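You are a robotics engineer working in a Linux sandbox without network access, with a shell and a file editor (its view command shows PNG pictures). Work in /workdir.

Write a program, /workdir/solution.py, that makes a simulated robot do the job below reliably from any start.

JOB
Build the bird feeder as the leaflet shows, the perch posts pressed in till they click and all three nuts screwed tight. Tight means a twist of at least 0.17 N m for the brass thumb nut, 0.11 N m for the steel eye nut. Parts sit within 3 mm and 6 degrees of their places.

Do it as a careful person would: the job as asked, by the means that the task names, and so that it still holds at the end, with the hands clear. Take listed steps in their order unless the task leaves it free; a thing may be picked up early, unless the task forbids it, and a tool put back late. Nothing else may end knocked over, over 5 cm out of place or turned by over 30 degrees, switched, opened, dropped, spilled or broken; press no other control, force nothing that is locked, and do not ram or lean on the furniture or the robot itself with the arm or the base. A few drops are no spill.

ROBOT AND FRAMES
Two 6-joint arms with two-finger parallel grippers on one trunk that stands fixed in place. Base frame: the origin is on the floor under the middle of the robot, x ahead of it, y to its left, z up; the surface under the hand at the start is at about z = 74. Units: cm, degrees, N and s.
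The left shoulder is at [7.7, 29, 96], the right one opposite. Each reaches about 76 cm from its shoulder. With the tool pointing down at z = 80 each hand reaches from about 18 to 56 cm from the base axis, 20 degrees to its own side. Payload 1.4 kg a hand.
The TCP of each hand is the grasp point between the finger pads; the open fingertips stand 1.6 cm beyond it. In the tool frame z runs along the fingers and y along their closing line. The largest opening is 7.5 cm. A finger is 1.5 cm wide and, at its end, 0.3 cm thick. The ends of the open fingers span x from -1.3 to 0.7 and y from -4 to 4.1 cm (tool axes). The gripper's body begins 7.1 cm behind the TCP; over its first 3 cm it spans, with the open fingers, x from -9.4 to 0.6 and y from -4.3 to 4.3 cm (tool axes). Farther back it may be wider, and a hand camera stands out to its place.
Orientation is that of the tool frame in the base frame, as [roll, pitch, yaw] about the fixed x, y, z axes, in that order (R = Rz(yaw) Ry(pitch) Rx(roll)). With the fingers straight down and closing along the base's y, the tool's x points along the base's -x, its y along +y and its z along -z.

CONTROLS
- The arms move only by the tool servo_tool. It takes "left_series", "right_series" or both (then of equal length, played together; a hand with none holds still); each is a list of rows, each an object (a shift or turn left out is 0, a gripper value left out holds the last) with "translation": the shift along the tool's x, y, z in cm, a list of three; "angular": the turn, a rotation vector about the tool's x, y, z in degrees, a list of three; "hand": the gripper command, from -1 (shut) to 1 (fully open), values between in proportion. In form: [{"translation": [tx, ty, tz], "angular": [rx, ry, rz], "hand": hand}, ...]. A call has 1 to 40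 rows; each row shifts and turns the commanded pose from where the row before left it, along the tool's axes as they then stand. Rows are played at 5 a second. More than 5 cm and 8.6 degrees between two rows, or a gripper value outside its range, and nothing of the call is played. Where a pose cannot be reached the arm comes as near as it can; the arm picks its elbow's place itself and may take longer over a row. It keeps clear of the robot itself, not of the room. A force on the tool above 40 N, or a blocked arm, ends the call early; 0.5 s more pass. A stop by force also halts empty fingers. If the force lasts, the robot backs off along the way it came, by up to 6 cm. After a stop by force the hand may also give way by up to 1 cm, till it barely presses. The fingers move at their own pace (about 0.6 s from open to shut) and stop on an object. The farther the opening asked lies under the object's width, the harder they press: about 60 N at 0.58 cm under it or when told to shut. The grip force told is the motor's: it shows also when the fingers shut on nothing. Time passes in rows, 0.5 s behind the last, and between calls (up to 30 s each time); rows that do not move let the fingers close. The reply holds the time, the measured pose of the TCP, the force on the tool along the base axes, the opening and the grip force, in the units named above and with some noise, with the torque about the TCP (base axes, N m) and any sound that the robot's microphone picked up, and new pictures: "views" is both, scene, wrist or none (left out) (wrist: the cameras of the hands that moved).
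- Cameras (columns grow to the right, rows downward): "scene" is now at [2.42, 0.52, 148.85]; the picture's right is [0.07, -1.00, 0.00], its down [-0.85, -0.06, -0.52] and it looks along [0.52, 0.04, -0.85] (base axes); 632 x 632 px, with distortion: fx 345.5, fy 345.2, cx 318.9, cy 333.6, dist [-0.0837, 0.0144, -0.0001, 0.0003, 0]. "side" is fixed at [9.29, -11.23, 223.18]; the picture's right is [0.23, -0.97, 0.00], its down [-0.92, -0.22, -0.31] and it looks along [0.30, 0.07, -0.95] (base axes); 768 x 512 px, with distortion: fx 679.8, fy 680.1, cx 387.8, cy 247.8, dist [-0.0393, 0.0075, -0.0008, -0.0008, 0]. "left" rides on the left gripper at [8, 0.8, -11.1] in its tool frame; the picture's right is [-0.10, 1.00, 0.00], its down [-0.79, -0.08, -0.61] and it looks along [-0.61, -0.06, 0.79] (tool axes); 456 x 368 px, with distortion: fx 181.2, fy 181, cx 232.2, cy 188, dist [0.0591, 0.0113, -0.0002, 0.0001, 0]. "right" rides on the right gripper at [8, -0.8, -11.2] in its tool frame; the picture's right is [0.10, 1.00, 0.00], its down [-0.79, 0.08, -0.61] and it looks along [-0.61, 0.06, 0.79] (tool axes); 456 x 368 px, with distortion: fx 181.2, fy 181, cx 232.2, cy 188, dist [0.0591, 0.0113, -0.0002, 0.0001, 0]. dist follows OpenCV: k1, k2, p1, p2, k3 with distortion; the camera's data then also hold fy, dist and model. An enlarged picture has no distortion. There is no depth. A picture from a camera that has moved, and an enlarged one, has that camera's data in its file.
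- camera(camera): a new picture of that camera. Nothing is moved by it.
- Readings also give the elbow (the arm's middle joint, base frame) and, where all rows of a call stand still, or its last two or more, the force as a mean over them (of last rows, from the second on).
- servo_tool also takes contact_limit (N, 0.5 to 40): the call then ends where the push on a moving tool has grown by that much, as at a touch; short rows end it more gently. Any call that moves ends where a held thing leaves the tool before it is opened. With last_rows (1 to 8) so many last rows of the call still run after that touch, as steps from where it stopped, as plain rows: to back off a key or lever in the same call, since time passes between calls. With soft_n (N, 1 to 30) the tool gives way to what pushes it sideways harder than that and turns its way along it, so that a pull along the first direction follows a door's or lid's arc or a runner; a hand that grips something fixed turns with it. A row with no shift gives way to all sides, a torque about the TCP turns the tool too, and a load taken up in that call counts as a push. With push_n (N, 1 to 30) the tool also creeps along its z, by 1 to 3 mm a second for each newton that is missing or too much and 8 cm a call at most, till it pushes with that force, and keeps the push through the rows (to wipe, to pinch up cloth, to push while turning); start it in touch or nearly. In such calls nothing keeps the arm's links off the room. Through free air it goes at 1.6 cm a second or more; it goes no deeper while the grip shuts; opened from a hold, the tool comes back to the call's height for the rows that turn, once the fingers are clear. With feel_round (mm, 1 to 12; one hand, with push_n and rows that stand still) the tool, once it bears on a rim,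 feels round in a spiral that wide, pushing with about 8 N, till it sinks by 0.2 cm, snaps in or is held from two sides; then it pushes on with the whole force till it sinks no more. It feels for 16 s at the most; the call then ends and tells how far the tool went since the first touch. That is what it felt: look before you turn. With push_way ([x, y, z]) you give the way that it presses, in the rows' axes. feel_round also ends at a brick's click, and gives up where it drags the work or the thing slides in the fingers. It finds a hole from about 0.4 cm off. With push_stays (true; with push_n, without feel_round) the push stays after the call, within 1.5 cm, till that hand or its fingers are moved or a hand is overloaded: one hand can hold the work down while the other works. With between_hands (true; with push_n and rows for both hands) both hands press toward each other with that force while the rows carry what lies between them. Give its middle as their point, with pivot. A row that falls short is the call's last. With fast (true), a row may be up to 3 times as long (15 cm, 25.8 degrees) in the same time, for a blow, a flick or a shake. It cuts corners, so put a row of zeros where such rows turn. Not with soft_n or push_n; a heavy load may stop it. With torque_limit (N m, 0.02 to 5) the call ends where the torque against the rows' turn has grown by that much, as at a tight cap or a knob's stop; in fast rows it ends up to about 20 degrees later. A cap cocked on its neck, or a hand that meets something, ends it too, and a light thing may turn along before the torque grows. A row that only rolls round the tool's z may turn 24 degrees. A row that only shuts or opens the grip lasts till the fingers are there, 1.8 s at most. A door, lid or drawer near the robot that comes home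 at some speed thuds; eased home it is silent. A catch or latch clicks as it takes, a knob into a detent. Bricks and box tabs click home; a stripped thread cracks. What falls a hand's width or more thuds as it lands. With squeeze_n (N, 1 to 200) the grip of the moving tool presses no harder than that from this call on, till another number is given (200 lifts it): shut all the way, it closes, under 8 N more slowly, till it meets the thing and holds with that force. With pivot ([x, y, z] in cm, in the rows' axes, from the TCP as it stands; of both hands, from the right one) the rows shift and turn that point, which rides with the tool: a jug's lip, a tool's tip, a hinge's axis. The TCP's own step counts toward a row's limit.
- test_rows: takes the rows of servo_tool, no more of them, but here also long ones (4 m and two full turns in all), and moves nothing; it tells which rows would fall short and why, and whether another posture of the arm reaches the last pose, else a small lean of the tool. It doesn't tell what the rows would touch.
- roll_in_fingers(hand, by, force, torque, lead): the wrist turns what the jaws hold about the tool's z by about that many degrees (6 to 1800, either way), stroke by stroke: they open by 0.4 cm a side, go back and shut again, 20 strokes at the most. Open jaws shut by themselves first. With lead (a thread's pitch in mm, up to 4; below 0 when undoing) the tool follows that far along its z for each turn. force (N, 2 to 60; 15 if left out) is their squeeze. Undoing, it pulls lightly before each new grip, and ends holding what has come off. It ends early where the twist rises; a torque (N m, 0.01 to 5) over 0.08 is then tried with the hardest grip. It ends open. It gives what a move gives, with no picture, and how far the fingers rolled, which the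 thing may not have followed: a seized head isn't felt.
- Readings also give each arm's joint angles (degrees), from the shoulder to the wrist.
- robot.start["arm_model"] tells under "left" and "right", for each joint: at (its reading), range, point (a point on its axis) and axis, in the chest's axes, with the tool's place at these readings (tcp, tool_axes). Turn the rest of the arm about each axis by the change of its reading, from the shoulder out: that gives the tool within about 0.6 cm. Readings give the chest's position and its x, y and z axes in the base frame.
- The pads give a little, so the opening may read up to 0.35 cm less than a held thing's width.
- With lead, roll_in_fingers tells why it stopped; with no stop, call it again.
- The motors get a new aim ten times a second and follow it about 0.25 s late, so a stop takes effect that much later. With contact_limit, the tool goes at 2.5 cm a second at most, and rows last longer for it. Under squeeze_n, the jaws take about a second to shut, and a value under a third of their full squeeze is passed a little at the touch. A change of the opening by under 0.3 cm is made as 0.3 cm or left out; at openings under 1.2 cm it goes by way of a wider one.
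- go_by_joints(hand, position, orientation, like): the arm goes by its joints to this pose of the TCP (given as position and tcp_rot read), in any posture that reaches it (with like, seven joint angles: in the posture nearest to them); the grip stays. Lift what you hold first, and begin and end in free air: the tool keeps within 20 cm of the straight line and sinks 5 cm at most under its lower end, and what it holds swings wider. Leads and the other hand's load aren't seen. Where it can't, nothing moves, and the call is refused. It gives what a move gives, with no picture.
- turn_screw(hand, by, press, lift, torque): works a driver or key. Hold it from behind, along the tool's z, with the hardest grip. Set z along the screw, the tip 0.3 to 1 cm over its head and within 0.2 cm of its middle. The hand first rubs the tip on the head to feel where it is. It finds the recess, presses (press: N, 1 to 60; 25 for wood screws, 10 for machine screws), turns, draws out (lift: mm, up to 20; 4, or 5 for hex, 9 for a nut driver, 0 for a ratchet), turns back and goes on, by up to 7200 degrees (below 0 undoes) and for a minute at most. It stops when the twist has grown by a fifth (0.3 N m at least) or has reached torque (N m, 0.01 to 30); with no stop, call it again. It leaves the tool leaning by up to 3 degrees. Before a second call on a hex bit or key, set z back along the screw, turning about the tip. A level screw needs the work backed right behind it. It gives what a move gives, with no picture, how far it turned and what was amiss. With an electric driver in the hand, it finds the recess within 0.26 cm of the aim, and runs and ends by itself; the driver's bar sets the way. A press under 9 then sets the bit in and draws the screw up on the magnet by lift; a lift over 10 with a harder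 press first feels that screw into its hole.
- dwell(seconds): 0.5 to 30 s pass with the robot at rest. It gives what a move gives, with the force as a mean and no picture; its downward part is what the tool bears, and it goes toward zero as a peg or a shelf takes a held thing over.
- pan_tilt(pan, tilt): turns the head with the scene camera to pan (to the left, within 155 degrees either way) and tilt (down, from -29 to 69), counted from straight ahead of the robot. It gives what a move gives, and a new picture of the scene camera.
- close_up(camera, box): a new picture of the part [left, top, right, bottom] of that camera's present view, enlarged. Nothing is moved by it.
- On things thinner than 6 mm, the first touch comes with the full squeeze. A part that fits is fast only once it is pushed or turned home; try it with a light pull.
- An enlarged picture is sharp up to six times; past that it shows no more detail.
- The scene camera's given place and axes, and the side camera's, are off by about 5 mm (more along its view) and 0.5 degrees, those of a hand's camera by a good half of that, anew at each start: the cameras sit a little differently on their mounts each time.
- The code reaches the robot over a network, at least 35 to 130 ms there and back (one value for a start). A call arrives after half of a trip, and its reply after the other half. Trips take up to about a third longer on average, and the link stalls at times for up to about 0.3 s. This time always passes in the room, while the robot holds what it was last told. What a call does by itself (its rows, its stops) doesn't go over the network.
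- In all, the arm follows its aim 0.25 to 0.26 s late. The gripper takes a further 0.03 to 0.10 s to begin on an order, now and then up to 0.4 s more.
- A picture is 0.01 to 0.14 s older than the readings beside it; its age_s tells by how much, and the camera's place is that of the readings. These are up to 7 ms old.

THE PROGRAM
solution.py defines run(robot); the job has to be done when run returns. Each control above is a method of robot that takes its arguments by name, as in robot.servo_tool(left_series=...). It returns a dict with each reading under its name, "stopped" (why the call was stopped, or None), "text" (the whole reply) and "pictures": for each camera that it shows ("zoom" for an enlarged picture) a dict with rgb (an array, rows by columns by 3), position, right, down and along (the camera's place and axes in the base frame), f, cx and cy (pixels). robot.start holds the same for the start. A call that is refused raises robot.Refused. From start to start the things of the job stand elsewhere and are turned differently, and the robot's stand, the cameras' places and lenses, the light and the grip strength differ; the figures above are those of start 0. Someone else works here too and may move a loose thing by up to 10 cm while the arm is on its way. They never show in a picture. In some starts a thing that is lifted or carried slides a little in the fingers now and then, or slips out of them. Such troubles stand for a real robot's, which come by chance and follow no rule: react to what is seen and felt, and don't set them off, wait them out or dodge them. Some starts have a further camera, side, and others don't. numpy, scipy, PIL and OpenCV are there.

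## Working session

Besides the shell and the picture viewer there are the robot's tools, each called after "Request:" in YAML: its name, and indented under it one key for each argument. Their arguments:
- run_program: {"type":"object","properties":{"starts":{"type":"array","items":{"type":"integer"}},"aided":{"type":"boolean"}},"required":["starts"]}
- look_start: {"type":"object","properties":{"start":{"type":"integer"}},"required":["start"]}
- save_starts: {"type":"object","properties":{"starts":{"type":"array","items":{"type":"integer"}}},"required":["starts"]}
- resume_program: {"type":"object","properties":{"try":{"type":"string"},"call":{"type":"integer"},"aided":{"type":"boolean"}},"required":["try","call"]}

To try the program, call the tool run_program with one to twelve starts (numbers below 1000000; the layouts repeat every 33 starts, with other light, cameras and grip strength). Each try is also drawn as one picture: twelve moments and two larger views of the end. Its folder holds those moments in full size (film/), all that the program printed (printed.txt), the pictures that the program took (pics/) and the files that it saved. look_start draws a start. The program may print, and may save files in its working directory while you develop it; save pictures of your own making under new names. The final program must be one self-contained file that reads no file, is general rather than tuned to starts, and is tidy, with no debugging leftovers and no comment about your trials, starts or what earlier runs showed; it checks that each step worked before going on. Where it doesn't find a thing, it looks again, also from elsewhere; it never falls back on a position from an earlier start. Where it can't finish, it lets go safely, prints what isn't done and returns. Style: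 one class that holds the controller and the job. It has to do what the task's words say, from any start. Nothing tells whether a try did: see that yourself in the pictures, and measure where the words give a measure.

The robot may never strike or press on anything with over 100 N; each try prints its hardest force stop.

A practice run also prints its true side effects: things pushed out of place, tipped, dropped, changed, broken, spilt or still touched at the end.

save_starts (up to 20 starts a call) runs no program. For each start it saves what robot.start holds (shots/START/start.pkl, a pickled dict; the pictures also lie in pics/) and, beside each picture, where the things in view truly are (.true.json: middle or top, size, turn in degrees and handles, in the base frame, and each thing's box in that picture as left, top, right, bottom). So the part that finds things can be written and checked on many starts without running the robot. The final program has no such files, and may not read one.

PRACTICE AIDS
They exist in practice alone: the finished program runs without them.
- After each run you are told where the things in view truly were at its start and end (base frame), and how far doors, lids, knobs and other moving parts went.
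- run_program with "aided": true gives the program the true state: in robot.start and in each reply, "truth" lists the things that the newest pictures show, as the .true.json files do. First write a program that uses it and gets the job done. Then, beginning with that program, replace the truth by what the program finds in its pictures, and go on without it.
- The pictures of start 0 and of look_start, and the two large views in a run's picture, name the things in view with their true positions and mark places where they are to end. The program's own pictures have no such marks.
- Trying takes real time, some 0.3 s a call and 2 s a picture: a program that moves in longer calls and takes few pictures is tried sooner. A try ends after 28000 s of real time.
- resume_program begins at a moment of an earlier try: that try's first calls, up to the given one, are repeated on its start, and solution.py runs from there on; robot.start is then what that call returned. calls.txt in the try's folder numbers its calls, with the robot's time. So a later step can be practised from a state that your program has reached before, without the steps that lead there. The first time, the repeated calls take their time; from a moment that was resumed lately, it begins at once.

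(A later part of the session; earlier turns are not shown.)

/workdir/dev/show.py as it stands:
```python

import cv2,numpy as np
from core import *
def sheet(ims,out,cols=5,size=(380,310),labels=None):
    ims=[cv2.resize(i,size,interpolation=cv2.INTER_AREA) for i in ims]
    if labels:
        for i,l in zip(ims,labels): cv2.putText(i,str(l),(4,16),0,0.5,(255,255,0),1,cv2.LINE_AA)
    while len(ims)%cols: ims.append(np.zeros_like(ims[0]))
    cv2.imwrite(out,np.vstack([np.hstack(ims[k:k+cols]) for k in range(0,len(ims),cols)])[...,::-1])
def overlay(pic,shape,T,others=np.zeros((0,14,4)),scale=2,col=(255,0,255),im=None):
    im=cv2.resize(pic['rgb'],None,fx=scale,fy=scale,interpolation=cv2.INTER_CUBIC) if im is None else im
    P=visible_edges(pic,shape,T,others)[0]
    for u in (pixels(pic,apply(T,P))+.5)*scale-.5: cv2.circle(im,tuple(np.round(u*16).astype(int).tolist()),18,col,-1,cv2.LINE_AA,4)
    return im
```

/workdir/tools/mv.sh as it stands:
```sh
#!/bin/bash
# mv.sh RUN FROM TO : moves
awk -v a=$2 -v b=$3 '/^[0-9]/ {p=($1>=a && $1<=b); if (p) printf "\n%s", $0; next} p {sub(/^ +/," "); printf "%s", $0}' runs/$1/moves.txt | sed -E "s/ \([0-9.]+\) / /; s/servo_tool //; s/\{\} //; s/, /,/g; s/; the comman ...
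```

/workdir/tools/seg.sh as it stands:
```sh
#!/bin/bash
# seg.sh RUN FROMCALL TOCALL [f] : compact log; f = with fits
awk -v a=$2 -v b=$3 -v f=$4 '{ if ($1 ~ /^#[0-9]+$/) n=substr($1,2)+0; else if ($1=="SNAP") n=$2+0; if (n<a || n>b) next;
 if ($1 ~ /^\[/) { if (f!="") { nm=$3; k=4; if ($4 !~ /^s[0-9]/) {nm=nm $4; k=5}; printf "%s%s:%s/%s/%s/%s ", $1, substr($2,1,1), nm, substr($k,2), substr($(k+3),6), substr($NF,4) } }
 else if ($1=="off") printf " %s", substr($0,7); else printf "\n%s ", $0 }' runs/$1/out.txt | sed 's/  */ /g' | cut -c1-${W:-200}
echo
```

```bash
cd /workdir; W=330 tools/seg.sh 044_start32 655 704; tools/mv.sh 044_start32 668 704
```

```text
#656 832s probed 0.76 [-0.7, -0.8, -0.8] [0.0, 0.03, -0.01] off [ 0.02 -0.02 15.13 0.01 -0.02 15.19]
#659 834s lowered None [0.6, 1.3, -0.5] off [-0.04 0.04 13.73 -0.04 0.04 13.78] off [-0.06 0.05 13.75 -0.06 0.05 13.8 ]
#662 837s lowered None [0.4, -0.6, -0.4] off [-0.05 0.04 9.86 -0.04 0.04 9.91] off [-0.04 0.05 9.89 -0.03 0.05 9.95]
#665 840s lowered None [0.9, 1.6, -0.5] off [-0. 0.06 5.78 0.01 0.06 5.84] off [0.01 0.03 5.79 0.02 0.03 5.87]
#668 843s lowered None [-1.1, 0.0, -0.6] off [-0. 0.04 1.84 0.02 0.04 1.91] off [-0.06 -0.08 1.91 -0.03 -0.07 2. ]
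#671 844s lowered None [0.9, -0.1, 0.2] off [-0.05 -0.01 1.07 -0.02 -0.01 1.15] off [ 0.06 -0.04 0.92 0.08 -0.04 1.05] off [ 0.03 -0.06 0.08 0.06 -0.06 0.22]
#673 847s probed 0.58 [0.3, 1.0, 0.5] [-0.04, -0.08, -0.01] off [ 0.44 -2.09 0.88 0.14 -1.68 3.51] off [ 0.36 -2.14 0.93 0.12 -1.73 3.58] off [ 0.35 -2.16 0.45 0.22 -1.75 3.13] off [ 0.62 -2.2 -0.74 0.49 -1.78 1.93]
#680 854s probed 0.13 [-7.1, -3.1, 31.8] [-0.18, -0.17, -0.26] off [ 0.35 -1.89 1.3 0.19 -1.65 3.35] off [ 0.41 -1.92 1.04 0.26 -1.67 3.11] off [ 0.81 -1.84 -0.66 0.52 -1.6 1.33]
#685 862s probed 0.39 [-9.1, -3.0, 33.7] [-0.19, -0.25, -0.16] off [ 0.36 -3.41 0.24 0.07 -2.81 3.42] off [ 0.25 -3.25 0.13 0.19 -2.67 3.27]
#690 869s SETBACK stopped in row 17 (right hand): the force on the tool passed its limit at 40 N (the readings are from after the stop); the commanded pose is now the measured one [('install', 2961), ('carry_out', 2351), ('deliver', 2358), ('fit_in', 2506), ('lead_in', 2457), ('probe', 2435), ('insist', 2132)] 
SNAP 690 setback t=869 wall 1560 cpu 105 {'servo_tool': 986, 'pan_tilt': 2, 'close_up': 419} 
#692 871s carry end 2 zmax 99 
#694 881s carry end 2 zmax 93 
#704 883s SETBACK the floor is not to be seen [('recover', 2982), ('take_stock', 1539), ('follow', 1671)] 
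SNAP 704 setback t=883 wall 1636 cpu 113 {'servo_tool': 1032, 'pan_tilt': 2, 'close_up': 433, 'go_by_joints': 5} 


668 842.6 {'contact_limit': 7} rows[9] r p[35.14,-3.65,87.24] F[-1.1,0.0,-0.6] M[0.0,0.02,0.01] w1.75 f41.7 lag r 0.11 0.72
671 844.2 {'contact_limit': 7} rows[2] r p[35.15,-3.64,86.42] F[0.9,-0.1,0.2] M[-0.01,0.0,-0.03] w1.75 f41.1 lag r 0.10 0.70
672 845.0 rows[1] r p[35.17,-3.71,86.3] F[-2.2,-1.6,-1.7] M[0.0,-0.27,-0.02] w1.75 f41.2 lag r 0.09 0.37
673 846.8 rows[6] r p[35.16,-3.66,85.47] F[0.3,1.0,0.5] M[-0.04,-0.08,-0.01] w1.75 f42.0 lag r 0.04 0.52
676 848.1 rows[1] r p[35.17,-3.66,85.51] F[-1.3,-0.4,-1.3] M[-0.03,-0.18,-0.02] w1.75 f41.7 lag r 0.23 0.52
679 849.5 rows[1] r p[35.15,-3.74,85.07] F[-3.9,0.1,21.4] M[-0.12,-0.12,-0.22] w1.75 f41.9 lag r 0.76 0.86
680 854.4 rows[22] r p[35.1,-3.93,83.87] F[-7.1,-3.1,31.8] M[-0.18,-0.17,-0.26] w1.75 f42.1 lag r 1.23 0.95
681 856.0 rows[5] r p[35.36,-3.71,84.69] F[-4.3,-2.5,4.8] M[0.03,-0.3,-0.07] w1.75 f41.9 lag r 0.27 0.68
684 857.4 rows[1] r p[35.35,-3.75,84.45] F[-6.6,-1.7,26.4] M[-0.14,-0.11,-0.2] w1.75 f42.0 lag r 1.04 0.34
685 862.4 rows[22] r p[35.33,-3.97,82.7] F[-9.1,-3.0,33.7] M[-0.19,-0.25,-0.16] w1.75 f41.6 lag r 1.26 1.41
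686 863.7 rows[4] r p[35.66,-3.71,83.56] F[-5.1,-2.4,7.8] M[0.09,-0.62,-0.13] w1.75 f42.0 lag r 0.42 1.05
689 865.1 rows[1] r p[35.78,-3.75,83.46] F[-7.5,2.2,18.8] M[-0.78,-0.71,-0.38] w1.76 f42.0 lag r 0.69 1.45
690 869.0 rows[22] r p[35.79,-3.78,83.46] F[-3.7,-1.0,14.0] M[-0.19,-0.38,-0.08] w1.76 f42.3 stopped in row 17 (right hand): the force on the tool passed its limit at 40 N (the readings are from after the stop) lag r 0.0
691 870.6 rows[5] r p[35.83,-3.8,86.69] F[0.1,0.9,-2.4] M[-0.02,-0.03,0.02] w1.76 f42.0 lag r 0.78 0.45
692 871.4 go_by_joints {'hand': 'right','position': [35.83,-3.8,86.69],'like': [42.3,22.2,0.0,104.0,35.3,101.7,38.6],'orientation': [177.1,21.600000000000005,-178.8]} rows[0] r p[35.81,-3.78,86.66] F[2.2,1.6,-1.3] M[0.03
693 879.9 rows[38] r p[-0.59,-49.08,90.61] F[2.7,-1.0,33.7] M[-0.57,-1.13,-0.23] w1.84 f47.1 heard: thud,thud,thud lag r 5.40 15.38
694 880.7 go_by_joints {'hand': 'right','position': [-0.59,-49.08,90.61],'like': [-120.1,-0.8,0.0,124.2,59.5,77.2,2.6],'orientation': [167.4,-3.499999999999986,57.39999999999999]} rows[0] r p[-0.1,-49.21,91.2] F[-5.8,0.0
695 882.7 rows[7] r p[-1.0,-48.15,90.49] F[-1.9,0.9,32.4] M[-0.73,-1.59,-0.37] w1.84 f46.8 lag r 5.25 14.22
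```

```bash
cd /workdir; W=400 tools/seg.sh 044_start32 668 681 f; cat src/37_watch.py
```

```text
#668 843s lowered None [-1.1, 0.0, -0.6] off [-0. 0.04 1.84 0.02 0.04 1.91][457]s:floor/0.81/0.01/0 [458]r:floor/0.81/0.14/3 [459]r:end2/0.60/0.01/1 off [-0.06 -0.08 1.91 -0.03 -0.07 2. ]
#671 844s lowered None [0.9, -0.1, 0.2] off [-0.05 -0.01 1.07 -0.02 -0.01 1.15] off [ 0.06 -0.04 0.92 0.08 -0.04 1.05] off [ 0.03 -0.06 0.08 0.06 -0.06 0.22]
#673 847s probed 0.58 [0.3, 1.0, 0.5] [-0.04, -0.08, -0.01] [460]s:floor/0.79/0.01/0 [461]r:floor/0.82/0.08/1 [462]r:rod1/0.00/0.00/0 [463]r:end2/0.65/1.79/5 off [ 0.44 -2.09 0.88 0.14 -1.68 3.51][464]s:floor/0.79/0.01/0 [465]r:floor/0.87/0.05/1 [466]r:rod1/0.00/0.00/0 [467]r:end2/0.70/0.05/0 off [ 0.36 -2.14 0.93 0.12 -1.73 3.58] off [ 0.35 -2.16 0.45 0.22 -1.75 3.13] off [ 0.62 -2.2 -0.74 0.49 -
#680 854s probed 0.13 [-7.1, -3.1, 31.8] [-0.18, -0.17, -0.26] [468]s:floor/0.85/0.03/0 [469]r:floor/0.85/0.10/2 [470]r:rod1/0.00/0.00/0 [471]r:end2/0.71/1.06/6 off [ 0.35 -1.89 1.3 0.19 -1.65 3.35] off [ 0.41 -1.92 1.04 0.26 -1.67 3.11] off [ 0.81 -1.84 -0.66 0.52 -1.6 1.33]


    # ------------------------------------------------------------ keeping track of things

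    def refit(self, picture, name, keen=False):
        """Brings a thing's pose up to date from a picture.  The head also seeks round about for a loose
        thing that fits badly; with `keen`, any camera does for any thing.  True if it was seen, False if it
        is not there, None if the picture cannot tell."""
        found, slack, widened = self.fit(picture, name), self.slack(name), 0
        roams = (keen or (picture['camera'] == 'scene' and self.parent[name] is None)) and not self.edge_on(picture, name)
        for scale, count, score in ((1, 25, 0.55), (12, 60, 0.65)) if roams else ():
            if found['count'] >= 8 and (found['score'] < 0.72 or (keen and scale == 1)):
                wider = self.fit(picture, name, extra=scale * slack)
                if wider['score'] > max(found['score'] + 0.06, score) and wider['count'] >= count:
                    found, widened = wider, scale
        self.note('fit', name, picture, found)
        if found['count'] < 20 or found['part'] < 0.08:
            return None
        score = found['score'] + 0.13 * (name == 'eye')    # bright steel takes the colour of what is behind it
        if score < 0.38:
            return False if found['part'] > 0.4 else None
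        if score < 0.4 + 0.01 * min(found['odd'], 35) + 0.15 * (kind(name) in ('pane', 'rod')):
            return None
        if name not in SIDE and (widened or found['odd'] > 20):
            self.loosen(name, max(widened, 0.1) * slack)
        if picture['camera'] in SIDE and found['odd'] > 20 and self.parent.get(name) not in SIDE:
            self.loosen(picture['camera'] + ' local', spread(0.1, 0.15))
        self.accept(picture, name, found)
        return True

    def slack(self, name):
        """How far a thing may slide unnoticed: on the table, in the fingers, or in its seat."""
        if name in SIDE or kind(name) == 'rod':
            return np.zeros((6, 6))
        if self.parent[name] in SIDE:
            A, rock = adjoint(inv(self.value[name]) @ shift(0, 0, 0.5)), 0.1 if kind(name) == 'pane' else 1
            return A @ spread((0.4, 0.03 * rock, 0.4), (rock, 8, rock)) @ A.T
        if self.parent[name]:
            return spread(0.15, 1.5) if name in self.seat or self.parent[name] != 'floor' else spread(0.3, 5)
        return level_spread(self.pose(name), self.shape(name)['middle'], 0.6, 40 / self.shape(name)['size'].max(), 0.01, 0.05)

    def inspect(self, camera, name, also=(), margin=1.2):
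        """Takes a close look at a thing, and at some others beside it."""
        picture = self.zoom(camera, apply(self.pose(name), self.shape(name)['corners']), margin)
        if picture is None:
            return None
        for other in also:
            self.refit(picture, other)
        return self.refit(picture, name, True)

    def follow(self, name):
        """Keeps track of the floor or the rack from the head, however far it has been shifted."""
        T, shape = self.pose(name), self.shape(name)
        self.loosen(name, level_spread(T, shape['middle'], 0.03, 0.1, 0, 0))
        if self.inspect('scene', name, margin=2.5) is not False:
            return
        picture, fits = self.zoom('scene', apply(T, shape['corners']), 11), []
        for way in box(*[np.arange(-10.5, 11, 3.5)] * 2, (0,)):
            self.value[name] = shift(*way) @ T
            fits.append(self.fit(picture, name, extra=level_spread(T, shape['middle'], 1.8, 8)))
        self.value[name] = T
        found = max(fits, key=lambda f: f['score'] * (f['part'] > 0.2))
        if found['score'] < 0.55:
            raise Trouble(f'the {name} is not to be seen')
        self.loosen(name, level_spread(T, shape['middle'], 10, 20, 0.01, 0.05))
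        self.accept(picture, name, found)
        raise Trouble(f'the {name} has been moved')

    def look_around(self, hand):
        """Tells where a hand is from all that its camera sees."""
        eye = hand + ' eye'
        picture = self.zoom(hand, apply(self.pose(eye), box((-9, 9), (-8, 3), (10,))), 0)
        if hand not in self.table_tone:
            self.learn_table(picture)
        standing = {n: T for n, T in self.in_view(picture).items() if not self.carrier(n)}
        floor, at_hand = inv(self.pose(eye)) @ self.pose('floor'), adjoint(inv(self.pose('floor')) @ self.pose(hand))
        for scale in (2, 10) if standing else ():
            shape = scenery([(inv(floor) @ T, self.shape(n)) for n, T in standing.items()])
            cov = scale * (self.doubt('floor', eye) + at_hand @ spread(0.1, 0.2) @ at_hand.T)
            found = fit_pose(picture, shape, floor, cov, self.screens(picture, *standing), self.rng)
            self.note('around', picture, shape, found, apart(floor, found['pose']))
            if found['score'] > 0.5 and found['count'] > 25:
                self.loosen(hand + ' local', spread(0.1, 0.15) * (found['odd'] > 5))
                self.accept(picture, 'floor', found, at_hand @ spread(0.1, 0.25) @ at_hand.T)
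                break
        if 'floor' in standing:
            self.refit(picture, 'floor')

    def learn_fingers(self, hand):
        """Finds how the hand's camera sits, from the open fingers in its picture."""
        picture = self.zoom(hand, apply(self.pose(hand), box((-3, 1), (-5.5, 5.5), (-3, 1.6))), 0.5)
        return self.refit(picture, hand)
```

```bash
cd /workdir; cat tools/pics.py; ls runs/044_start32/f04[56]*; python3 tools/pics.py 044_start32 458 461 465
```

```text
#!/usr/bin/env python3
"""pics.py [RUN] k1 k2 ... | a-b  -> tmp/a.jpg of the fit overlays"""
import sys,glob,os,cv2; sys.path.insert(0,'/workdir/dev')
from show import sheet
a=sys.argv[1:]; d=sorted(glob.glob('/workdir/runs/*_start*'))[-1]
if '_' in a[0]: d='/workdir/runs/'+a.pop(0)
fs=sorted(glob.glob(d+'/f0*.jpg')+glob.glob(d+'/f1*.jpg')+glob.glob(d+'/f2*.jpg')); out=[]
for x in a:
    lo,hi=(map(int,x.split('-')) if '-' in x else (int(x),int(x)))
    out+=[f for f in fs if lo<=int(f[-8:-4])<=hi] or [f for f in fs if int(f[-8:-4])<=lo][-1:]
n=len(out); cols=1 if n==1 else 2 if n<=4 else 3 if n<=9 else 4 if n<=16 else 5
w={1:800,2:600,3:450,4:360,5:300}[cols]
if os.path.exists('/workdir/tmp/a.jpg'): os.remove('/workdir/tmp/a.jpg')
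sheet([cv2.imread(f)[...,::-1] for f in out],'/workdir/tmp/a.jpg',cols,(w,int(w*.8)),[f[-8:-4] for f in out])
runs/044_start32/f0451.jpg
runs/044_start32/f0452.jpg
runs/044_start32/f0452.pkl
runs/044_start32/f0454.jpg
runs/044_start32/f0455.jpg
runs/044_start32/f0455.pkl
runs/044_start32/f0457.jpg
runs/044_start32/f0458.jpg
runs/044_start32/f0458.pkl
runs/044_start32/f0460.jpg
runs/044_start32/f0461.jpg
runs/044_start32/f0461.pkl
runs/044_start32/f0464.jpg
runs/044_start32/f0465.jpg
runs/044_start32/f0465.pkl
runs/044_start32/f0468.jpg
runs/044_start32/f0469.jpg
runs/044_start32/f0469.pkl
```

View /workdir/tmp/a.jpg

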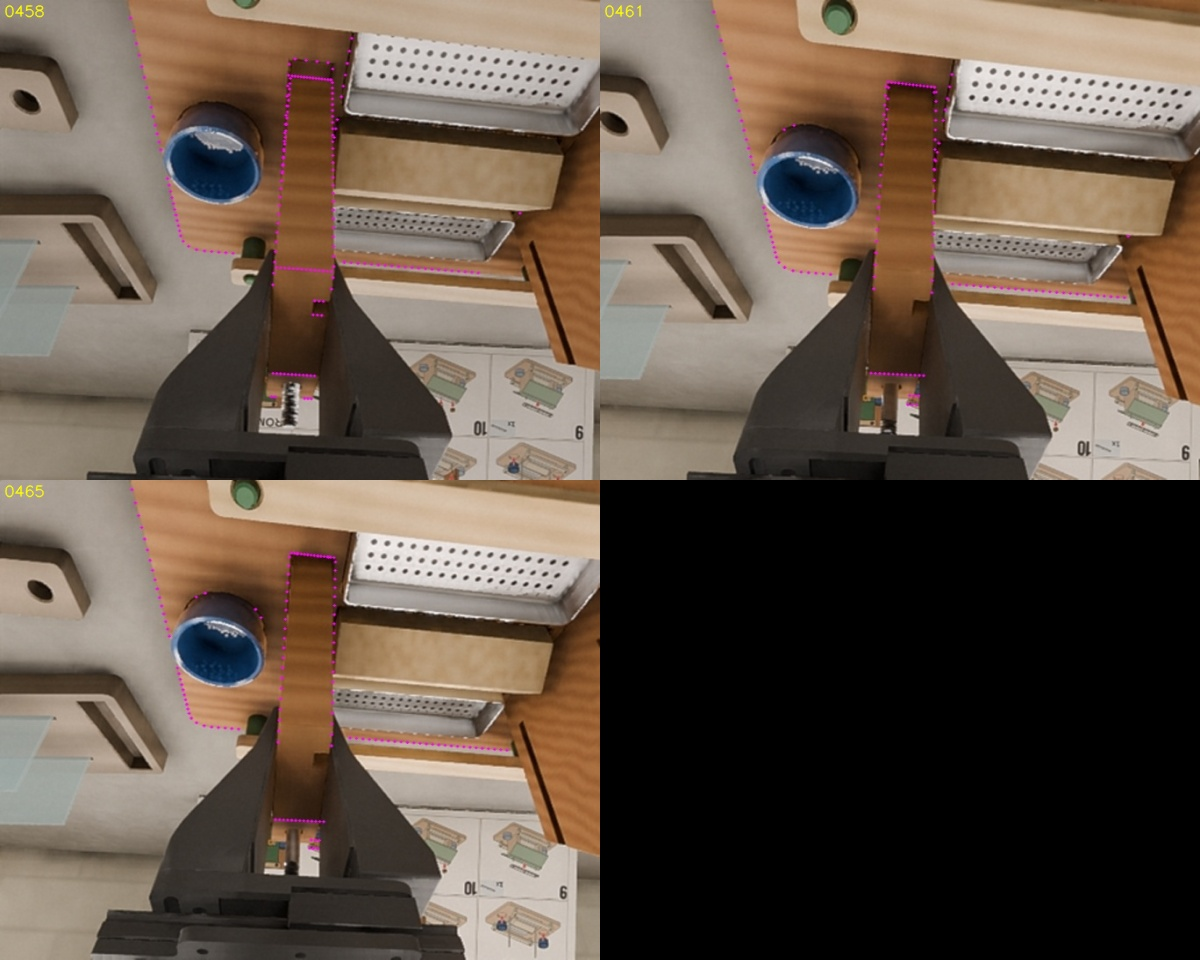

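```bash
cd /workdir; grep -E "\[(453|456|459|463|467|471)\]" runs/044_start32/out.txt; echo; W=420 tools/seg.sh 044_start33 690 782 | cut -c1-420 | head -40
```

```text
   [453] right end 2 s0.69 n127 part0.78 moved0.02 odd0
   [456] right end 2 s0.69 n127 part0.78 moved0.02 odd0
   [459] right end 2 s0.60 n107 part0.66 moved0.01 odd1
   [463] right end 2 s0.65 n73 part0.59 moved1.79 odd5
   [467] right end 2 s0.70 n73 part0.59 moved0.05 odd0
   [471] right end 2 s0.71 n75 part0.59 moved1.06 odd6


#699 821s probed 0.93 [0.4, 0.3, -0.8] [-0.02, 0.01, 0.0] off [-0.07 -0.02 15.04 -0.05 -0.02 15.03]
#702 823s lowered None [0.3, -0.4, -1.4] off [-0.04 0.03 13.46 -0.03 0.03 13.45] off [-0.06 -0.02 13.48 -0.03 -0.02 13.47]
#705 825s lowered None [0.2, 0.9, -0.5] off [-0.03 0.02 9.58 0.01 0.02 9.55] off [-0.06 0.02 9.63 -0.02 0.02 9.6 ]
#708 828s lowered None [-0.9, 0.1, -0.9] off [-0.05 -0.01 5.69 -0.01 -0.01 5.67] off [-0.05 0.07 5.72 -0.02 0.07 5.7 ]
#711 831s lowered None [0.9, 0.8, -0.9] off [-0.06 -0.01 1.68 -0. -0.01 1.65] off [-0.06 0. 1.71 -0.02 0. 1.69]
#714 833s lowered None [1.2, 0.7, 0.6] off [0. 0.06 1.08 0.04 0.06 1.04] off [-0. -0.15 0.89 -0.02 -0.15 0.88] off [-0.03 -0.15 0.21 -0.05 -0.15 0.21] off [-0.02 -0.13 0.06 -0.03 -0.13 0.06]
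#717 836s probed 0.67 [-0.5, -0.2, -0.5] [-0.01, 0.03, -0.05] off [ 0.23 -1.78 1.48 0.09 -1.59 3.28] off [ 0.21 -1.84 1.23 0.1 -1.6 3.26] off [ 0.25 -1.82 1.04 0.17 -1.6 2.99] off [ 0.64 -1.47 -0.39 0.55 -1.28 1.42]
#724 844s probed 0.21 [-4.8, -3.7, 28.7] [0.04, -0.2, -0.11] off [ 0.24 -1.89 0.6 0.13 -1.54 3.04] off [ 0.24 -1.86 0.53 0.14 -1.54 2.89] off [ 0.52 -1.65 -0.36 0.35 -1.35 1.88]
#729 851s probed -0.03 [-7.8, -4.2, 30.7] [0.22, -0.31, -0.06] off [ 0.33 -1.88 0.29 0.13 -1.49 2.87] off [ 0.28 -1.93 0.3 0.06 -1.55 2.83] off [ 0.64 -1.73 -0.49 0.35 -1.38 1.95]
#734 859s probed -0.0 [-7.7, -4.2, 28.1] [0.39, -0.26, -0.02] off [ 0.15 -1.79 0.83 0.02 -1.54 2.89] off [ 0.12 -1.72 0.72 0.1 -1.5 2.69] off [ 0.25 -1.67 -0.18 0.27 -1.46 1.75]
#739 866s probed -0.06 [-12.9, -7.4, 30.2] [0.84, -1.18, -0.13] off [ 0.21 -1.76 0.8 0.1 -1.57 2.65] off [ 0.16 -1.73 0.8 0.03 -1.55 2.58] off [ 0.45 -1.38 0.12 0.16 -1.23 1.7 ]
#744 874s probed -0.18 [-8.5, -2.4, 31.1] [0.22, -0.47, -0.13] off [ 0.1 -2.42 0.58 -0.07 -2.01 3.24] off [ 0.08 -2.36 0.65 -0.08 -1.98 3.22] off [-0.05 -1.48 -0.2 -0.25 -1.19 2.01]
#749 881s probed -0.18 [-11.2, -3.9, 34.1] [0.19, -0.75, -0.01] off [-0.04 -2.13 0.53 -0.18 -1.83 2.81] off [-0.06 -2.08 0.57 -0.32 -1.8 2.77] off [-0.35 -0.98 0.31 -0.76 -0.79 2.06]
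#754 888s probed -0.46 [-7.4, -1.3, 25.3] [0.13, -0.19, 0.1] off [ 0.06 -0.16 1.4 -0.06 -0.16 1.35] off [-0.05 -0.14 1.55 -0.17 -0.14 1.43] off [ 0.06 0.28 1.32 -0.11 0.29 0.99]
#759 895s probed -0.43 [-9.4, -6.0, 20.9] [0.64, -0.36, 0.23] 
#762 896s SETBACK end 1 does not go in [('install', 2961), ('carry_out', 2351), ('deliver', 2358), ('fit_in', 2506), ('lead_in', 2469)] 
SNAP 762 setback t=896 wall 1648 cpu 106 {'servo_tool': 1045, 'pan_tilt': 2, 'close_up': 443} 
#763 898s pulled 0.04 [-8.7, -3.7, 14.4] 
#764 899s pulled 0.09 [-7.8, -3.7, 9.7] 
#765 900s pulled 0.12 [-5.9, -2.0, 6.8] 
#766 900s pulled 0.2 [-4.6, -1.0, 4.9] 
#767 902s pulled 0.27 [-3.2, -1.4, 1.3] 
#768 902s pulled 0.35 [-1.3, -0.6, -1.5] 
#769 907s carry end 1 zmax 100 
missing [] 
#780 916s SETBACK end 1 sits badly in the fingers [('install', 2946), ('deliver', 2357)] 
SNAP 780 setback t=916 wall 1701 cpu 109 {'servo_tool': 1081, 'pan_tilt': 2, 'close_up': 455} 
missing [] 
```

```bash
cd /workdir; cat src/20_fit.py
```

```text
# ---------------------------------------------------------------- fitting shapes to pictures
# Poses here are those of a thing in the camera's frame; pictures are free of distortion.

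NOTHING = np.zeros((0, 14, 4))
CONTRAST = dict(glass=0.06, drab=0.08)    # the step in tone that makes half an edge, for materials with faint ones


def camera_pose(picture):
    u, _, v = np.linalg.svd(np.c_[picture['right'], picture['down'], picture['along']])
    return frame(u @ v, picture['position'])


def pixels(picture, P):
    ray = P[..., :2] / np.maximum(P[..., 2:], 0.5)
    if 'dist' in picture:
        r2 = np.minimum((ray ** 2).sum(-1, keepdims=True), 4)
        ray = ray * (1 + picture['dist'][0] * r2 + picture['dist'][1] * r2 ** 2)
    return ray * picture['f'] + [picture['cx'], picture['cy']]


def hidden(P, solids):
    """Which points have a solid between them and the origin."""
    if not len(solids) or not len(P):
        return np.zeros(len(P), bool)
    S = solids.astype(np.float32)
    rate = (P.astype(np.float32) @ S[..., :3].reshape(-1, 3).T).reshape(len(P), *S.shape[:2])
    rate[np.abs(rate) < 1e-6] = 1e-6
    t = -S[..., 3] / rate
    enter, leave = np.where(rate < 0, t, -np.inf).max(2), np.where(rate > 0, t, np.inf).min(2)
    return ((enter < leave) & (enter < 1) & (leave > 0)).any(1)


def visible_edges(picture, shape, T, others):
    """Edge points in sight, their normals in the picture, which are on the outline, and their rows."""
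    E = shape['edges']
    sight = unit(E[:, :3] - inv(T)[:3, 3])
    across = unit(np.cross(E[:, 3:6], sight))
    P = E[:, :3] + across * E[:, 12:]
    facing = -np.einsum('nfk,nk->nf', E[:, 6:12].reshape(-1, 2, 3), sight)
    round_body = E[:, 12] != 0
    C = apply(T, P)
    uv = pixels(picture, C)
    size, outline = np.array(picture['rgb'].shape[1::-1]), round_body | (facing.min(1) < 0)
    i = np.flatnonzero((round_body | (facing.max(1) > 0.08)) & (C[:, 2] > 2) & (uv > 3).all(1) & (uv < size - 4).all(1)
                       & (np.abs((E[:, 3:6] * sight).sum(1)) < 0.97) & (outline | ('silhouette' not in picture)))
    i = i[~hidden(C[i], np.concatenate([moved_solids(T, shape['solids'], -shape['shrink']), others]))]
    outward = across[i] * np.sign(E[i, 12:] + ((E[i, 6:9] + E[i, 9:12]) * across[i]).sum(1, keepdims=True))
    along = unit(pixels(picture, apply(T, P[i] + 0.01 * E[i, 3:6])) - uv[i])
    normals = along[:, ::-1] * [-1, 1]
    normals *= np.where((normals * (pixels(picture, apply(T, P[i] + 0.01 * outward)) - uv[i])).sum(1) < 0, -1, 1)[:, None]
    return P[i], normals, outline[i], i


def pixel_rates(picture, T, P):
    """How the points' pixels move with the six-vector of the pose."""
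    C = apply(T, P)
    A = np.zeros((len(P), 2, 3))
    A[:, 0, 0] = A[:, 1, 1] = picture['f'] / C[:, 2]
    A[:, :, 2] = -picture['f'] * C[:, :2] / C[:, 2:] ** 2
    A = A @ T[:3, :3]
    return np.concatenate([A, np.cross(P[:, None], A)], 2)


def tones(picture):
    """Log brightness, red against blue, and green against both."""
    if 'tones' not in picture:
        g = np.log(cv2.GaussianBlur(picture['rgb'].astype(np.float32), (0, 0), 0.7) + 25)
        picture['tones'] = np.dstack([g.mean(2), 1.5 * (g[..., 0] - g[..., 2]), 2 * g[..., 1] - g[..., 0] - g[..., 2]])
    return picture['tones']


def glass_in(picture, table_tone):
    """A picture that shows nothing but the silhouette of glass, which tints whatever is behind it green."""
    _, red, green = (cv2.GaussianBlur(tones(picture), (0, 0), 1.8) - table_tone).transpose(2, 0, 1)
    tint = np.clip(9 * (green - 0.22 * np.maximum(red, 0) - 0.005), 0, 0.4).astype(np.float32)
    return dict({key: picture[key] for key in ('rgb', 'f', 'cx', 'cy')}, tones=np.dstack([tint, 0 * tint, 0 * tint]), silhouette=True)


def edge_maps(picture, level):
    """Edge strength (0 to 1) for eight directions, in a picture made `level` times smaller."""
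    if level not in picture:
        small = cv2.resize(tones(picture), None, fx=1 / level, fy=1 / level, interpolation=cv2.INTER_AREA)
        gx, gy = cv2.Sobel(small, cv2.CV_32F, 1, 0) / 4, cv2.Sobel(small, cv2.CV_32F, 0, 1) / 4
        a, b = (gx * gx - gy * gy).sum(2), 2 * (gx * gy).sum(2)
        power = [np.maximum(a * float(np.cos(t)) + b * float(np.sin(t)), 0) for t in np.arange(8) * np.pi / 4]
        picture[level] = np.array([cv2.GaussianBlur(e / (e + 0.02), (0, 0), 0.8) for e in power])
    return picture[level]


def rough_poses(picture, shape, T, cov, others, rng):
    """The few best poses within the covariance, by an annealed random search."""
    P, normals = visible_edges(picture, shape, T, others)[:2]
    if len(P) < 8:
        return [T]
    some = rng.permutation(len(P))[:160]
    P, normals = P[some], normals[some]
    J = pixel_rates(picture, T, P)
    H = np.einsum('nai,naj->ij', J, J) / len(P)
    doubt = np.sqrt(np.trace(H @ cov))
    if doubt < 2:
        return [T]
    uv = pixels(picture, apply(T, P))
    way = np.round(np.arctan2(normals[:, 1], normals[:, 0]) * 8 / np.pi).astype(int) % 8
    prior, best, scatter = np.linalg.inv(cov), np.zeros((1, 6)), 1.5 * cov
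    for level in [n for n in (8, 4, 2) if n < max(doubt / 3, 2.1)]:
        maps = edge_maps(picture, level)
        for narrow in (1.0, 0.6):
            tried = np.repeat(best, 900 // len(best), 0)
            tried = np.vstack([best, tried + rng.multivariate_normal(np.zeros(6), scatter, len(tried), check_valid='ignore')])
            at = ((uv.ravel() + tried @ J.reshape(-1, 6).T).reshape(len(tried), -1, 2) + 0.5) / level
            at = np.clip(at, 0, np.array(maps.shape[:0:-1]) - 1).astype(np.int32)
            score = maps[way, at[..., 1], at[..., 0]].mean(1) - 0.004 * ((tried @ prior) * tried).sum(1)
            best = tried[np.argsort(-score)[:30]]
            scatter = np.linalg.inv(prior + H / (level * narrow) ** 2)
    distinct = []
    for d in best:
        if all((d - e) @ H @ (d - e) > 16 for e in distinct):
            distinct.append(d)
    return [T @ step(d) for d in distinct[:3]] + [T]


def sample(image, uv):
    uv = uv.astype(np.float32)
    return cv2.remap(image, uv[..., 0], uv[..., 1], cv2.INTER_LINEAR, borderMode=cv2.BORDER_REPLICATE)


def edge_peaks(picture, uv, normals, reach, contrast=0.11):
    """Offsets and strengths (0 to 1) of the edges that cross each normal."""
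    across = normals[:, None] * np.arange(-reach - 2, reach + 3)[:, None]
    along = normals[:, ::-1] * [-1, 1]
    strip = sum(sample(tones(picture), (uv + along * k)[:, None] + across) for k in (-1.5, 0, 1.5)) / 3
    g = np.linalg.norm(strip[:, 2:] - strip[:, :-2], axis=2)
    a, b, c = g[:, :-2], g[:, 1:-1], g[:, 2:]
    peak = (b >= a) & (b > c)
    offsets = np.arange(-reach, reach + 1) + np.where(peak, 0.5 * (a - c) / np.minimum(a - 2 * b + c, -1e-6), 0)
    return offsets, np.where(peak, b * b / (b * b + contrast ** 2), 0)


def refine_pose(picture, shape, T, expected, cov, others, widths):
    """Draws the edges onto the picture's.  Gives the pose, how well it fits, and what the picture
    alone says about it (information matrix and vector)."""
    prior = np.linalg.inv(cov)
    for width in widths:
        P, normals, outline, _ = visible_edges(picture, shape, T, others)
        if len(P) < 8:
            return dict(pose=T, score=0.0, count=len(P))
        C = apply(T, P)
        J = np.einsum('na,nai->ni', normals, pixel_rates(picture, T, P))
        fuzz = max(1.0, 0.02 * picture['f'] / np.median(C[:, 2]))
        width = max(width, fuzz)
        offsets, strength = edge_peaks(picture, pixels(picture, C), normals, int(3 * width + 1), CONTRAST.get(shape['colour'], 0.11))
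        d, off = np.zeros(6), delta(expected, T)
        for _ in range(6):
            w = strength * np.exp(-0.5 * ((offsets - (J @ d)[:, None]) / width) ** 2)
            total = w.sum(1)
            aim = (w * offsets).sum(1) / (total + 1e-9)
            weight = min(1, 40 / len(P)) / (0.6 * width) ** 2 * total / (total + 0.25)
            H, b = (J.T * weight) @ J, J.T @ (weight * aim)
            d = np.linalg.solve(H + prior, b - prior @ off)
        T = T @ step(d)
    off = delta(expected, T)
    return dict(pose=T, score=w.max(1).mean(), count=len(P), info=H, pull=b - H @ d, odd=off @ prior @ off,
                inside=(pixels(picture, C) - (2 + 4 * fuzz) * normals)[outline | ~outline.any()])


def fit_pose(picture, shape, T, cov, others, rng):
    widths = (5, 2.5) if 'silhouette' in picture else (4, 2, 1)
    fits = [refine_pose(picture, shape, start, T, cov, others, widths) for start in rough_poses(picture, shape, T, cov, others, rng)]
    return max(fits, key=lambda f: f['score'] - 0.002 * f.get('odd', 0))
```

```bash
cd /workdir; W=380 tools/seg.sh 044_start34 895 956 | cut -c1-380; echo ======; W=380 tools/seg.sh 044_start39 900 975
```

```text
#902 1170s before closing [ 0.08 0.07 0.05 -0. -0. -0. ] [1.1, 0.2, 1.0] 
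#903 1171s closed 0.22 0.3 
#905 1173s in hand [-0.02 0. -0.02 -0.26 0.15 0.23] 
#906 1173s carry pane 1 zmax 97 off [-0.07 0. 8.73 -0.07 -0.02 8.74] off [-0.13 0.05 7.42 -0.13 0.05 7.43] off [-0.08 0.04 7.12 -0.08 0.04 7.13]
#920 1190s probed 0.88 [-1.8, -0.3, -1.0] [-0.03, -0.01, -0.02] off [-0.15 -0.06 7.24 -0.15 -0.06 7.25]
#926 1193s lowered None [1.3, 0.9, 0.9] off [-0.13 -0.01 5.71 -0.13 0.01 5.72] off [-0.13 0.01 5.7 -0.13 0.02 5.7 ]
#929 1196s lowered None [0.5, -0.5, 0.3] off [-0.19 -0. 1.81 -0.19 -0.02 1.81] off [-0.14 0.05 1.83 -0.14 0.04 1.83]
#932 1198s lowered None [1.8, 2.2, -0.4] off [-0.06 0.11 0.13 -0.06 0.12 0.13] off [-0.06 0.06 0.08 -0.06 0.07 0.08] off [-0.16 -1. 0.03 -0.16 -0.97 -0.01]
#941 1200s left at [True] False off [-0.16 -1.5 -0.34 -0.16 -1.28 -0.69]
#943 1209s left at [True, True] False 
#944 1209s as seated 0.795886980853562 0.5655883497565682 0.056745453297594464 
#944 1209s SETBACK pane 1 does not sit in its place [('install', 2961), ('carry_out', 2351), ('deliver', 2358), ('fit_in', 2510), ('check_seat', 2542)] 
SNAP 944 setback t=1209 wall 2136 cpu 196 {'servo_tool': 1263, 'pan_tilt': 4, 'close_up': 602, 'go_by_joints': 1} 
missing [] 
#953 1209s None 
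#955 1209s SETBACK pane 1 cannot be brought to its place [('install', 2964)] 
SNAP 955 setback t=1209 wall 2153 cpu 199 {'servo_tool': 1263, 'pan_tilt': 4, 'close_up': 615, 'go_by_joints': 1} 
missing [] 

======

#901 1169s lowered None [-1.6, -0.3, 0.4] off [0.06 0.04 0.02 0.06 0.01 0.04] off [0.07 0.03 0.01 0.07 0.01 0.04] off [ 0.04 0.04 -0.12 0.03 0.21 -0.46]
#910 1172s left at [True] True 
SNAP 910 ('install', ('pane',)) t=1172 wall 2017 cpu 144 {'servo_tool': 1280, 'pan_tilt': 2, 'close_up': 525} 
#910 1172s MOVE pane 1 right fit cost 1.9 w0.3 tilt 25 slant 0 to [42.98 3.58 78.02] grasp at [ 0.18 -0. 6.94] 
#918 1184s before closing [-0. 0.11 0.08 -0. 0. 0. ] [-2.5, -0.9, 0.2] 
#919 1185s closed 0.21 0.3 
#921 1187s in hand [-0.04 0.01 -0.02 -0.26 -0.01 0.16] 
#922 1187s carry pane 1 RRT off [ 0.02 -0.06 8.68 0.02 -0.09 8.69] off [ 0.07 -0.02 7.21 0.06 -0.01 7.27]
#934 1203s probed 0.76 [2.5, 1.2, 0.1] [-0.01, 0.01, 0.0] off [0.06 0.03 6.83 0.06 0.02 6.81]
#939 1205s lowered None [1.7, 0.4, 1.5] off [0.07 0.02 5.48 0.07 0.01 5.45] off [0.06 0.08 5.46 0.06 0.08 5.44]
#942 1208s lowered None [2.4, 1.6, -0.6] off [0.05 0.05 1.46 0.05 0.03 1.45] off [0.07 0.04 1.46 0.07 0.02 1.45]
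#945 1210s lowered None [0.6, 0.0, 0.2] off [0.03 0.04 0.23 0.03 0.04 0.2 ] off [-0.06 -1.01 0.04 -0.06 -1.05 0. ]
#951 1212s left at [True] False off [-0.06 -0.93 -0.11 -0.06 -1.12 0.1 ]
#953 1222s left at [True, True] False 
#954 1222s as seated 0.719973623106216 0.654427370344725 0.043309681881239535 
#954 1222s SETBACK pane 1 does not sit in its place [('install', 2961), ('carry_out', 2351), ('deliver', 2358), ('fit_in', 2510), ('check_seat', 2542)] 
SNAP 954 setback t=1222 wall 2118 cpu 149 {'servo_tool': 1342, 'pan_tilt': 2, 'close_up': 559} 
missing [] 
#963 1222s MOVE pane 1 left fit cost 0.7 w0.3 tilt 15 slant 0 to [42.97 3.6 78.02] grasp at [-0.15 0. 6.97] 
#970 1236s before closing [ 0.07 0.07 -0. -0.01 0. -0. ] [0.5, -0.1, 0.5] 
#971 1238s closed 0.32 0.3 
#972 1239s pulled 0.04 [-2.4, 1.5, -1.0] 
#973 1240s pulled 0.19 [-2.9, 1.2, -3.2] 
#974 1241s pulled 0.37 [-3.5, 1.4, -3.9] 
#975 1242s pulled 0.64 [-2.6, 1.3, -3.9] 
```

```bash
cd /workdir; W=700 tools/seg.sh 044_start34 932 944 f; W=700 tools/seg.sh 044_start39 945 954 f; W=700 tools/seg.sh 044_start33 884 897 f
```

```text
#932 1198s lowered None [1.8, 2.2, -0.4] off [-0.06 0.11 0.13 -0.06 0.12 0.13][748]s:floor/0.89/0.01/0 [749]s:floor/0.80/0.04/2 [750]s:pane1/0.81/0.07/3 off [-0.06 0.06 0.08 -0.06 0.07 0.08][751]s:floor/0.89/0.01/0 [752]s:floor/0.78/0.05/3 [753]s:end1/0.62/0.01/2 [754]s:end2/0.70/0.03/7 [755]s:pane1/0.71/1.01/11 [756]r:floor/0.61/0.06/0 [757]r:end1/0.58/0.05/1 [758]r:end2/0.62/0.02/1 [759]r:pane1/0.56/1.12/9 [760]r:floor/0.00/0.00/0 [761]r:end1/0.74/0.01/1 [762]r:end2/0.00/0.00/0 [763]r:pane1/0.00/0.00/0 [764]r:floor/0.00/0.00/0 [765]r:end1/0.00/0.00/0 [766]r:end2/0.51/0.01/0 [767]r:pane1/0.77/1.00/13 off [-0.16 -1. 0.03 -0.16 -0.97 -0.01]
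#941 1200s left at [True] False [768]s:floor/0.82/0.04/3 [769]s:end1/0.64/0.01/1 [770]s:end2/0.69/0.01/1 [771]s:pane1/0.79/0.68/5 off [-0.16 -1.5 -0.34 -0.16 -1.28 -0.69]
#943 1209s left at [True, True] False 
#944 1209s as seated 0.795886980853562 0.5655883497565682 0.056745453297594464 
#944 1209s SETBACK pane 1 does not sit in its place [('install', 2961), ('carry_out', 2351), ('deliver', 2358), ('fit_in', 2510), ('check_seat', 2542)] 
SNAP 944 setback t=1209 wall 2136 cpu 196 {'servo_tool': 1263, 'pan_tilt': 4, 'close_up': 602, 'go_by_joints': 1} [772]s:floor/0.89/0.01/1 [773]s:roof/0.84/0.02/0 [774]s:end1/0.62/0.04/1 [775]s:rack/0.71/0.06/2 [776]s:end2/0.64/0.02/1 [777]s:pane1/0.86/0.04/0 [778]s:pane2/0.85/0.03/0 [779]s:rail1/0.89/0.05/0 [780]s:rail2/0.73/0.06/0 [781]s:holder/0.88/0.01/0 [782]s:cup1/0.89/0.07/1 [783]s:cup2/0.91/0.09/1 [784]s:post1/0.73/0.04/2 [785]s:post2/0.77/0.01/1 [786]s:post3/0.71/0.03/1 [787]s:post4/0.69/0.01/1 [788]s:thumb1/0.82/0.02/1 [789]s:thumb2/0.82/0.03/0 [790]s:pan1/0.00/0.00/0 [791]s:pan2/0.75/0.11/4 [792]s:bar/0.66/0.01/0 [793]s:eye/0.58/0.02/0 [794]s:wedge/0.95/0.03/0 
missing [] 


#945 1210s lowered None [0.6, 0.0, 0.2] off [0.03 0.04 0.23 0.03 0.04 0.2 ][682]s:floor/0.89/0.01/0 [683]s:floor/0.81/0.03/1 [684]s:end1/0.68/0.04/2 [685]s:end2/0.72/0.02/1 [686]s:pane1/0.71/1.04/13 [687]r:floor/0.00/0.05/0 [688]r:end1/0.62/0.11/2 [689]r:end2/0.71/0.03/0 [690]r:pane1/0.54/0.93/4 [691]r:floor/0.00/0.10/0 [692]r:end1/0.00/0.00/0 [693]r:end2/0.67/0.03/1 [694]r:pane1/0.78/0.84/9 off [-0.06 -1.01 0.04 -0.06 -1.05 0. ]
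#951 1212s left at [True] False [695]s:floor/0.81/0.01/0 [696]s:end1/0.68/0.03/1 [697]s:end2/0.70/0.02/0 [698]s:pane1/0.72/0.11/1 off [-0.06 -0.93 -0.11 -0.06 -1.12 0.1 ]
#953 1222s left at [True, True] False 
#954 1222s as seated 0.719973623106216 0.654427370344725 0.043309681881239535 
#954 1222s SETBACK pane 1 does not sit in its place [('install', 2961), ('carry_out', 2351), ('deliver', 2358), ('fit_in', 2510), ('check_seat', 2542)] 
SNAP 954 setback t=1222 wall 2118 cpu 149 {'servo_tool': 1342, 'pan_tilt': 2, 'close_up': 559} [699]s:floor/0.89/0.01/0 [700]s:roof/0.81/0.06/0 [701]s:end1/0.70/0.05/2 [702]s:rack/0.71/0.38/34 [703]s:end2/0.66/0.03/1 [704]s:pane1/0.79/0.05/0 [705]s:pane2/0.85/0.07/1 [706]s:rail1/0.80/0.04/0 [707]s:rail2/0.88/0.01/0 [708]s:holder/0.88/0.09/1 [709]s:wedge/0.95/0.03/1 [710]s:cup1/0.90/0.05/0 [711]s:cup2/0.91/0.06/1 [712]s:post1/0.80/0.03/1 [713]s:post2/0.73/0.06/2 [714]s:post3/0.84/0.07/3 [715]s:post4/0.80/0.03/1 [716]s:thumb1/0.87/0.02/0 [717]s:thumb2/0.85/0.07/0 [718]s:pan1/0.00/0.00/0 [719]s:bar/0.66/0.00/0 [720]s:eye/0.66/0.04/1 [721]s:pan2/0.76/0.08/2 
missing [] 


#884 1022s lowered None [-2.0, -1.4, 1.9] off [ 0. -0.06 0.18 0. -0.08 0.25][659]s:floor/0.89/0.01/0 [660]s:floor/0.80/0.02/1 [661]s:pane2/0.89/0.15/10 off [0. 0.03 0.22 0. 0.04 0.31][662]s:floor/0.89/0.01/0 [663]s:floor/0.79/0.02/1 [664]s:end1/0.64/0.05/3 [665]s:end2/0.61/0.08/6 [666]s:pane2/0.74/0.41/2 [667]r:floor/0.97/0.10/1 [668]r:end1/0.66/0.13/7 [669]r:end2/0.79/0.04/1 [670]r:pane2/0.46/1.38/3 [671]r:floor/0.00/0.00/0 [672]r:end1/0.82/0.03/6 [673]r:end2/0.00/0.00/0 [674]r:pane2/0.00/0.00/0 [675]r:floor/0.00/0.00/0 [676]r:end1/0.00/0.00/0 [677]r:end2/0.76/0.02/1 [678]r:pane2/0.36/1.34/1 off [ 1. -0.76 1.44 1.39 0.71 -1.48]
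#893 1025s left at [True] False [679]s:floor/0.82/0.03/1 [680]s:end1/0.61/0.02/3 [681]s:end2/0.64/0.04/2 [682]s:pane2/0.74/1.79/7 off [ 0.52 -0.15 0.06 0.67 0.87 -1.76]
#895 1035s left at [True, True] False 
#896 1035s as seated 0.7636626734863426 0.6471220030196334 0.14124219859120682 
#896 1035s SETBACK pane 2 does not sit in its place [('install', 2961), ('carry_out', 2351), ('deliver', 2358), ('fit_in', 2510), ('check_seat', 2542)] 
SNAP 896 setback t=1035 wall 1966 cpu 130 {'servo_tool': 1235, 'pan_tilt': 2, 'close_up': 541} [683]s:floor/0.88/0.01/0 [684]s:roof/0.86/0.03/0 [685]s:end1/0.70/0.01/1 [686]s:rack/0.68/0.16/10 [687]s:end2/0.68/0.03/1 [688]s:pane1/0.79/0.14/14 [689]s:pane2/0.78/0.20/1 [690]s:rail1/0.89/0.03/1 [691]s:rail2/0.76/0.02/0 [692]s:holder/0.80/0.01/0 [693]s:wedge/0.00/0.00/0 [694]s:cup1/0.93/0.03/1 [695]s:cup2/0.91/0.03/0 [696]s:post1/0.80/0.02/1 [697]s:post2/0.81/0.00/0 [698]s:post3/0.80/0.00/0 [699]s:post4/0.00/0.00/0 [700]s:thumb1/0.85/0.02/0 [701]s:thumb2/0.86/0.02/0 [702]s:pan1/0.78/0.05/2 [703]s:pan2/0.81/0.04/1 [704]s:bar/0.67/0.00/0 [705]s:eye/0.64/0.02/0 
missing [] 
```

```bash
cd /workdir; python3 tools/pics.py 044_start34 749 752 756 760 764 768; cp tmp/a.jpg tmp/b.jpg; python3 tools/pics.py 044_start39 683 687 691 695
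```

```text
(no output)
```

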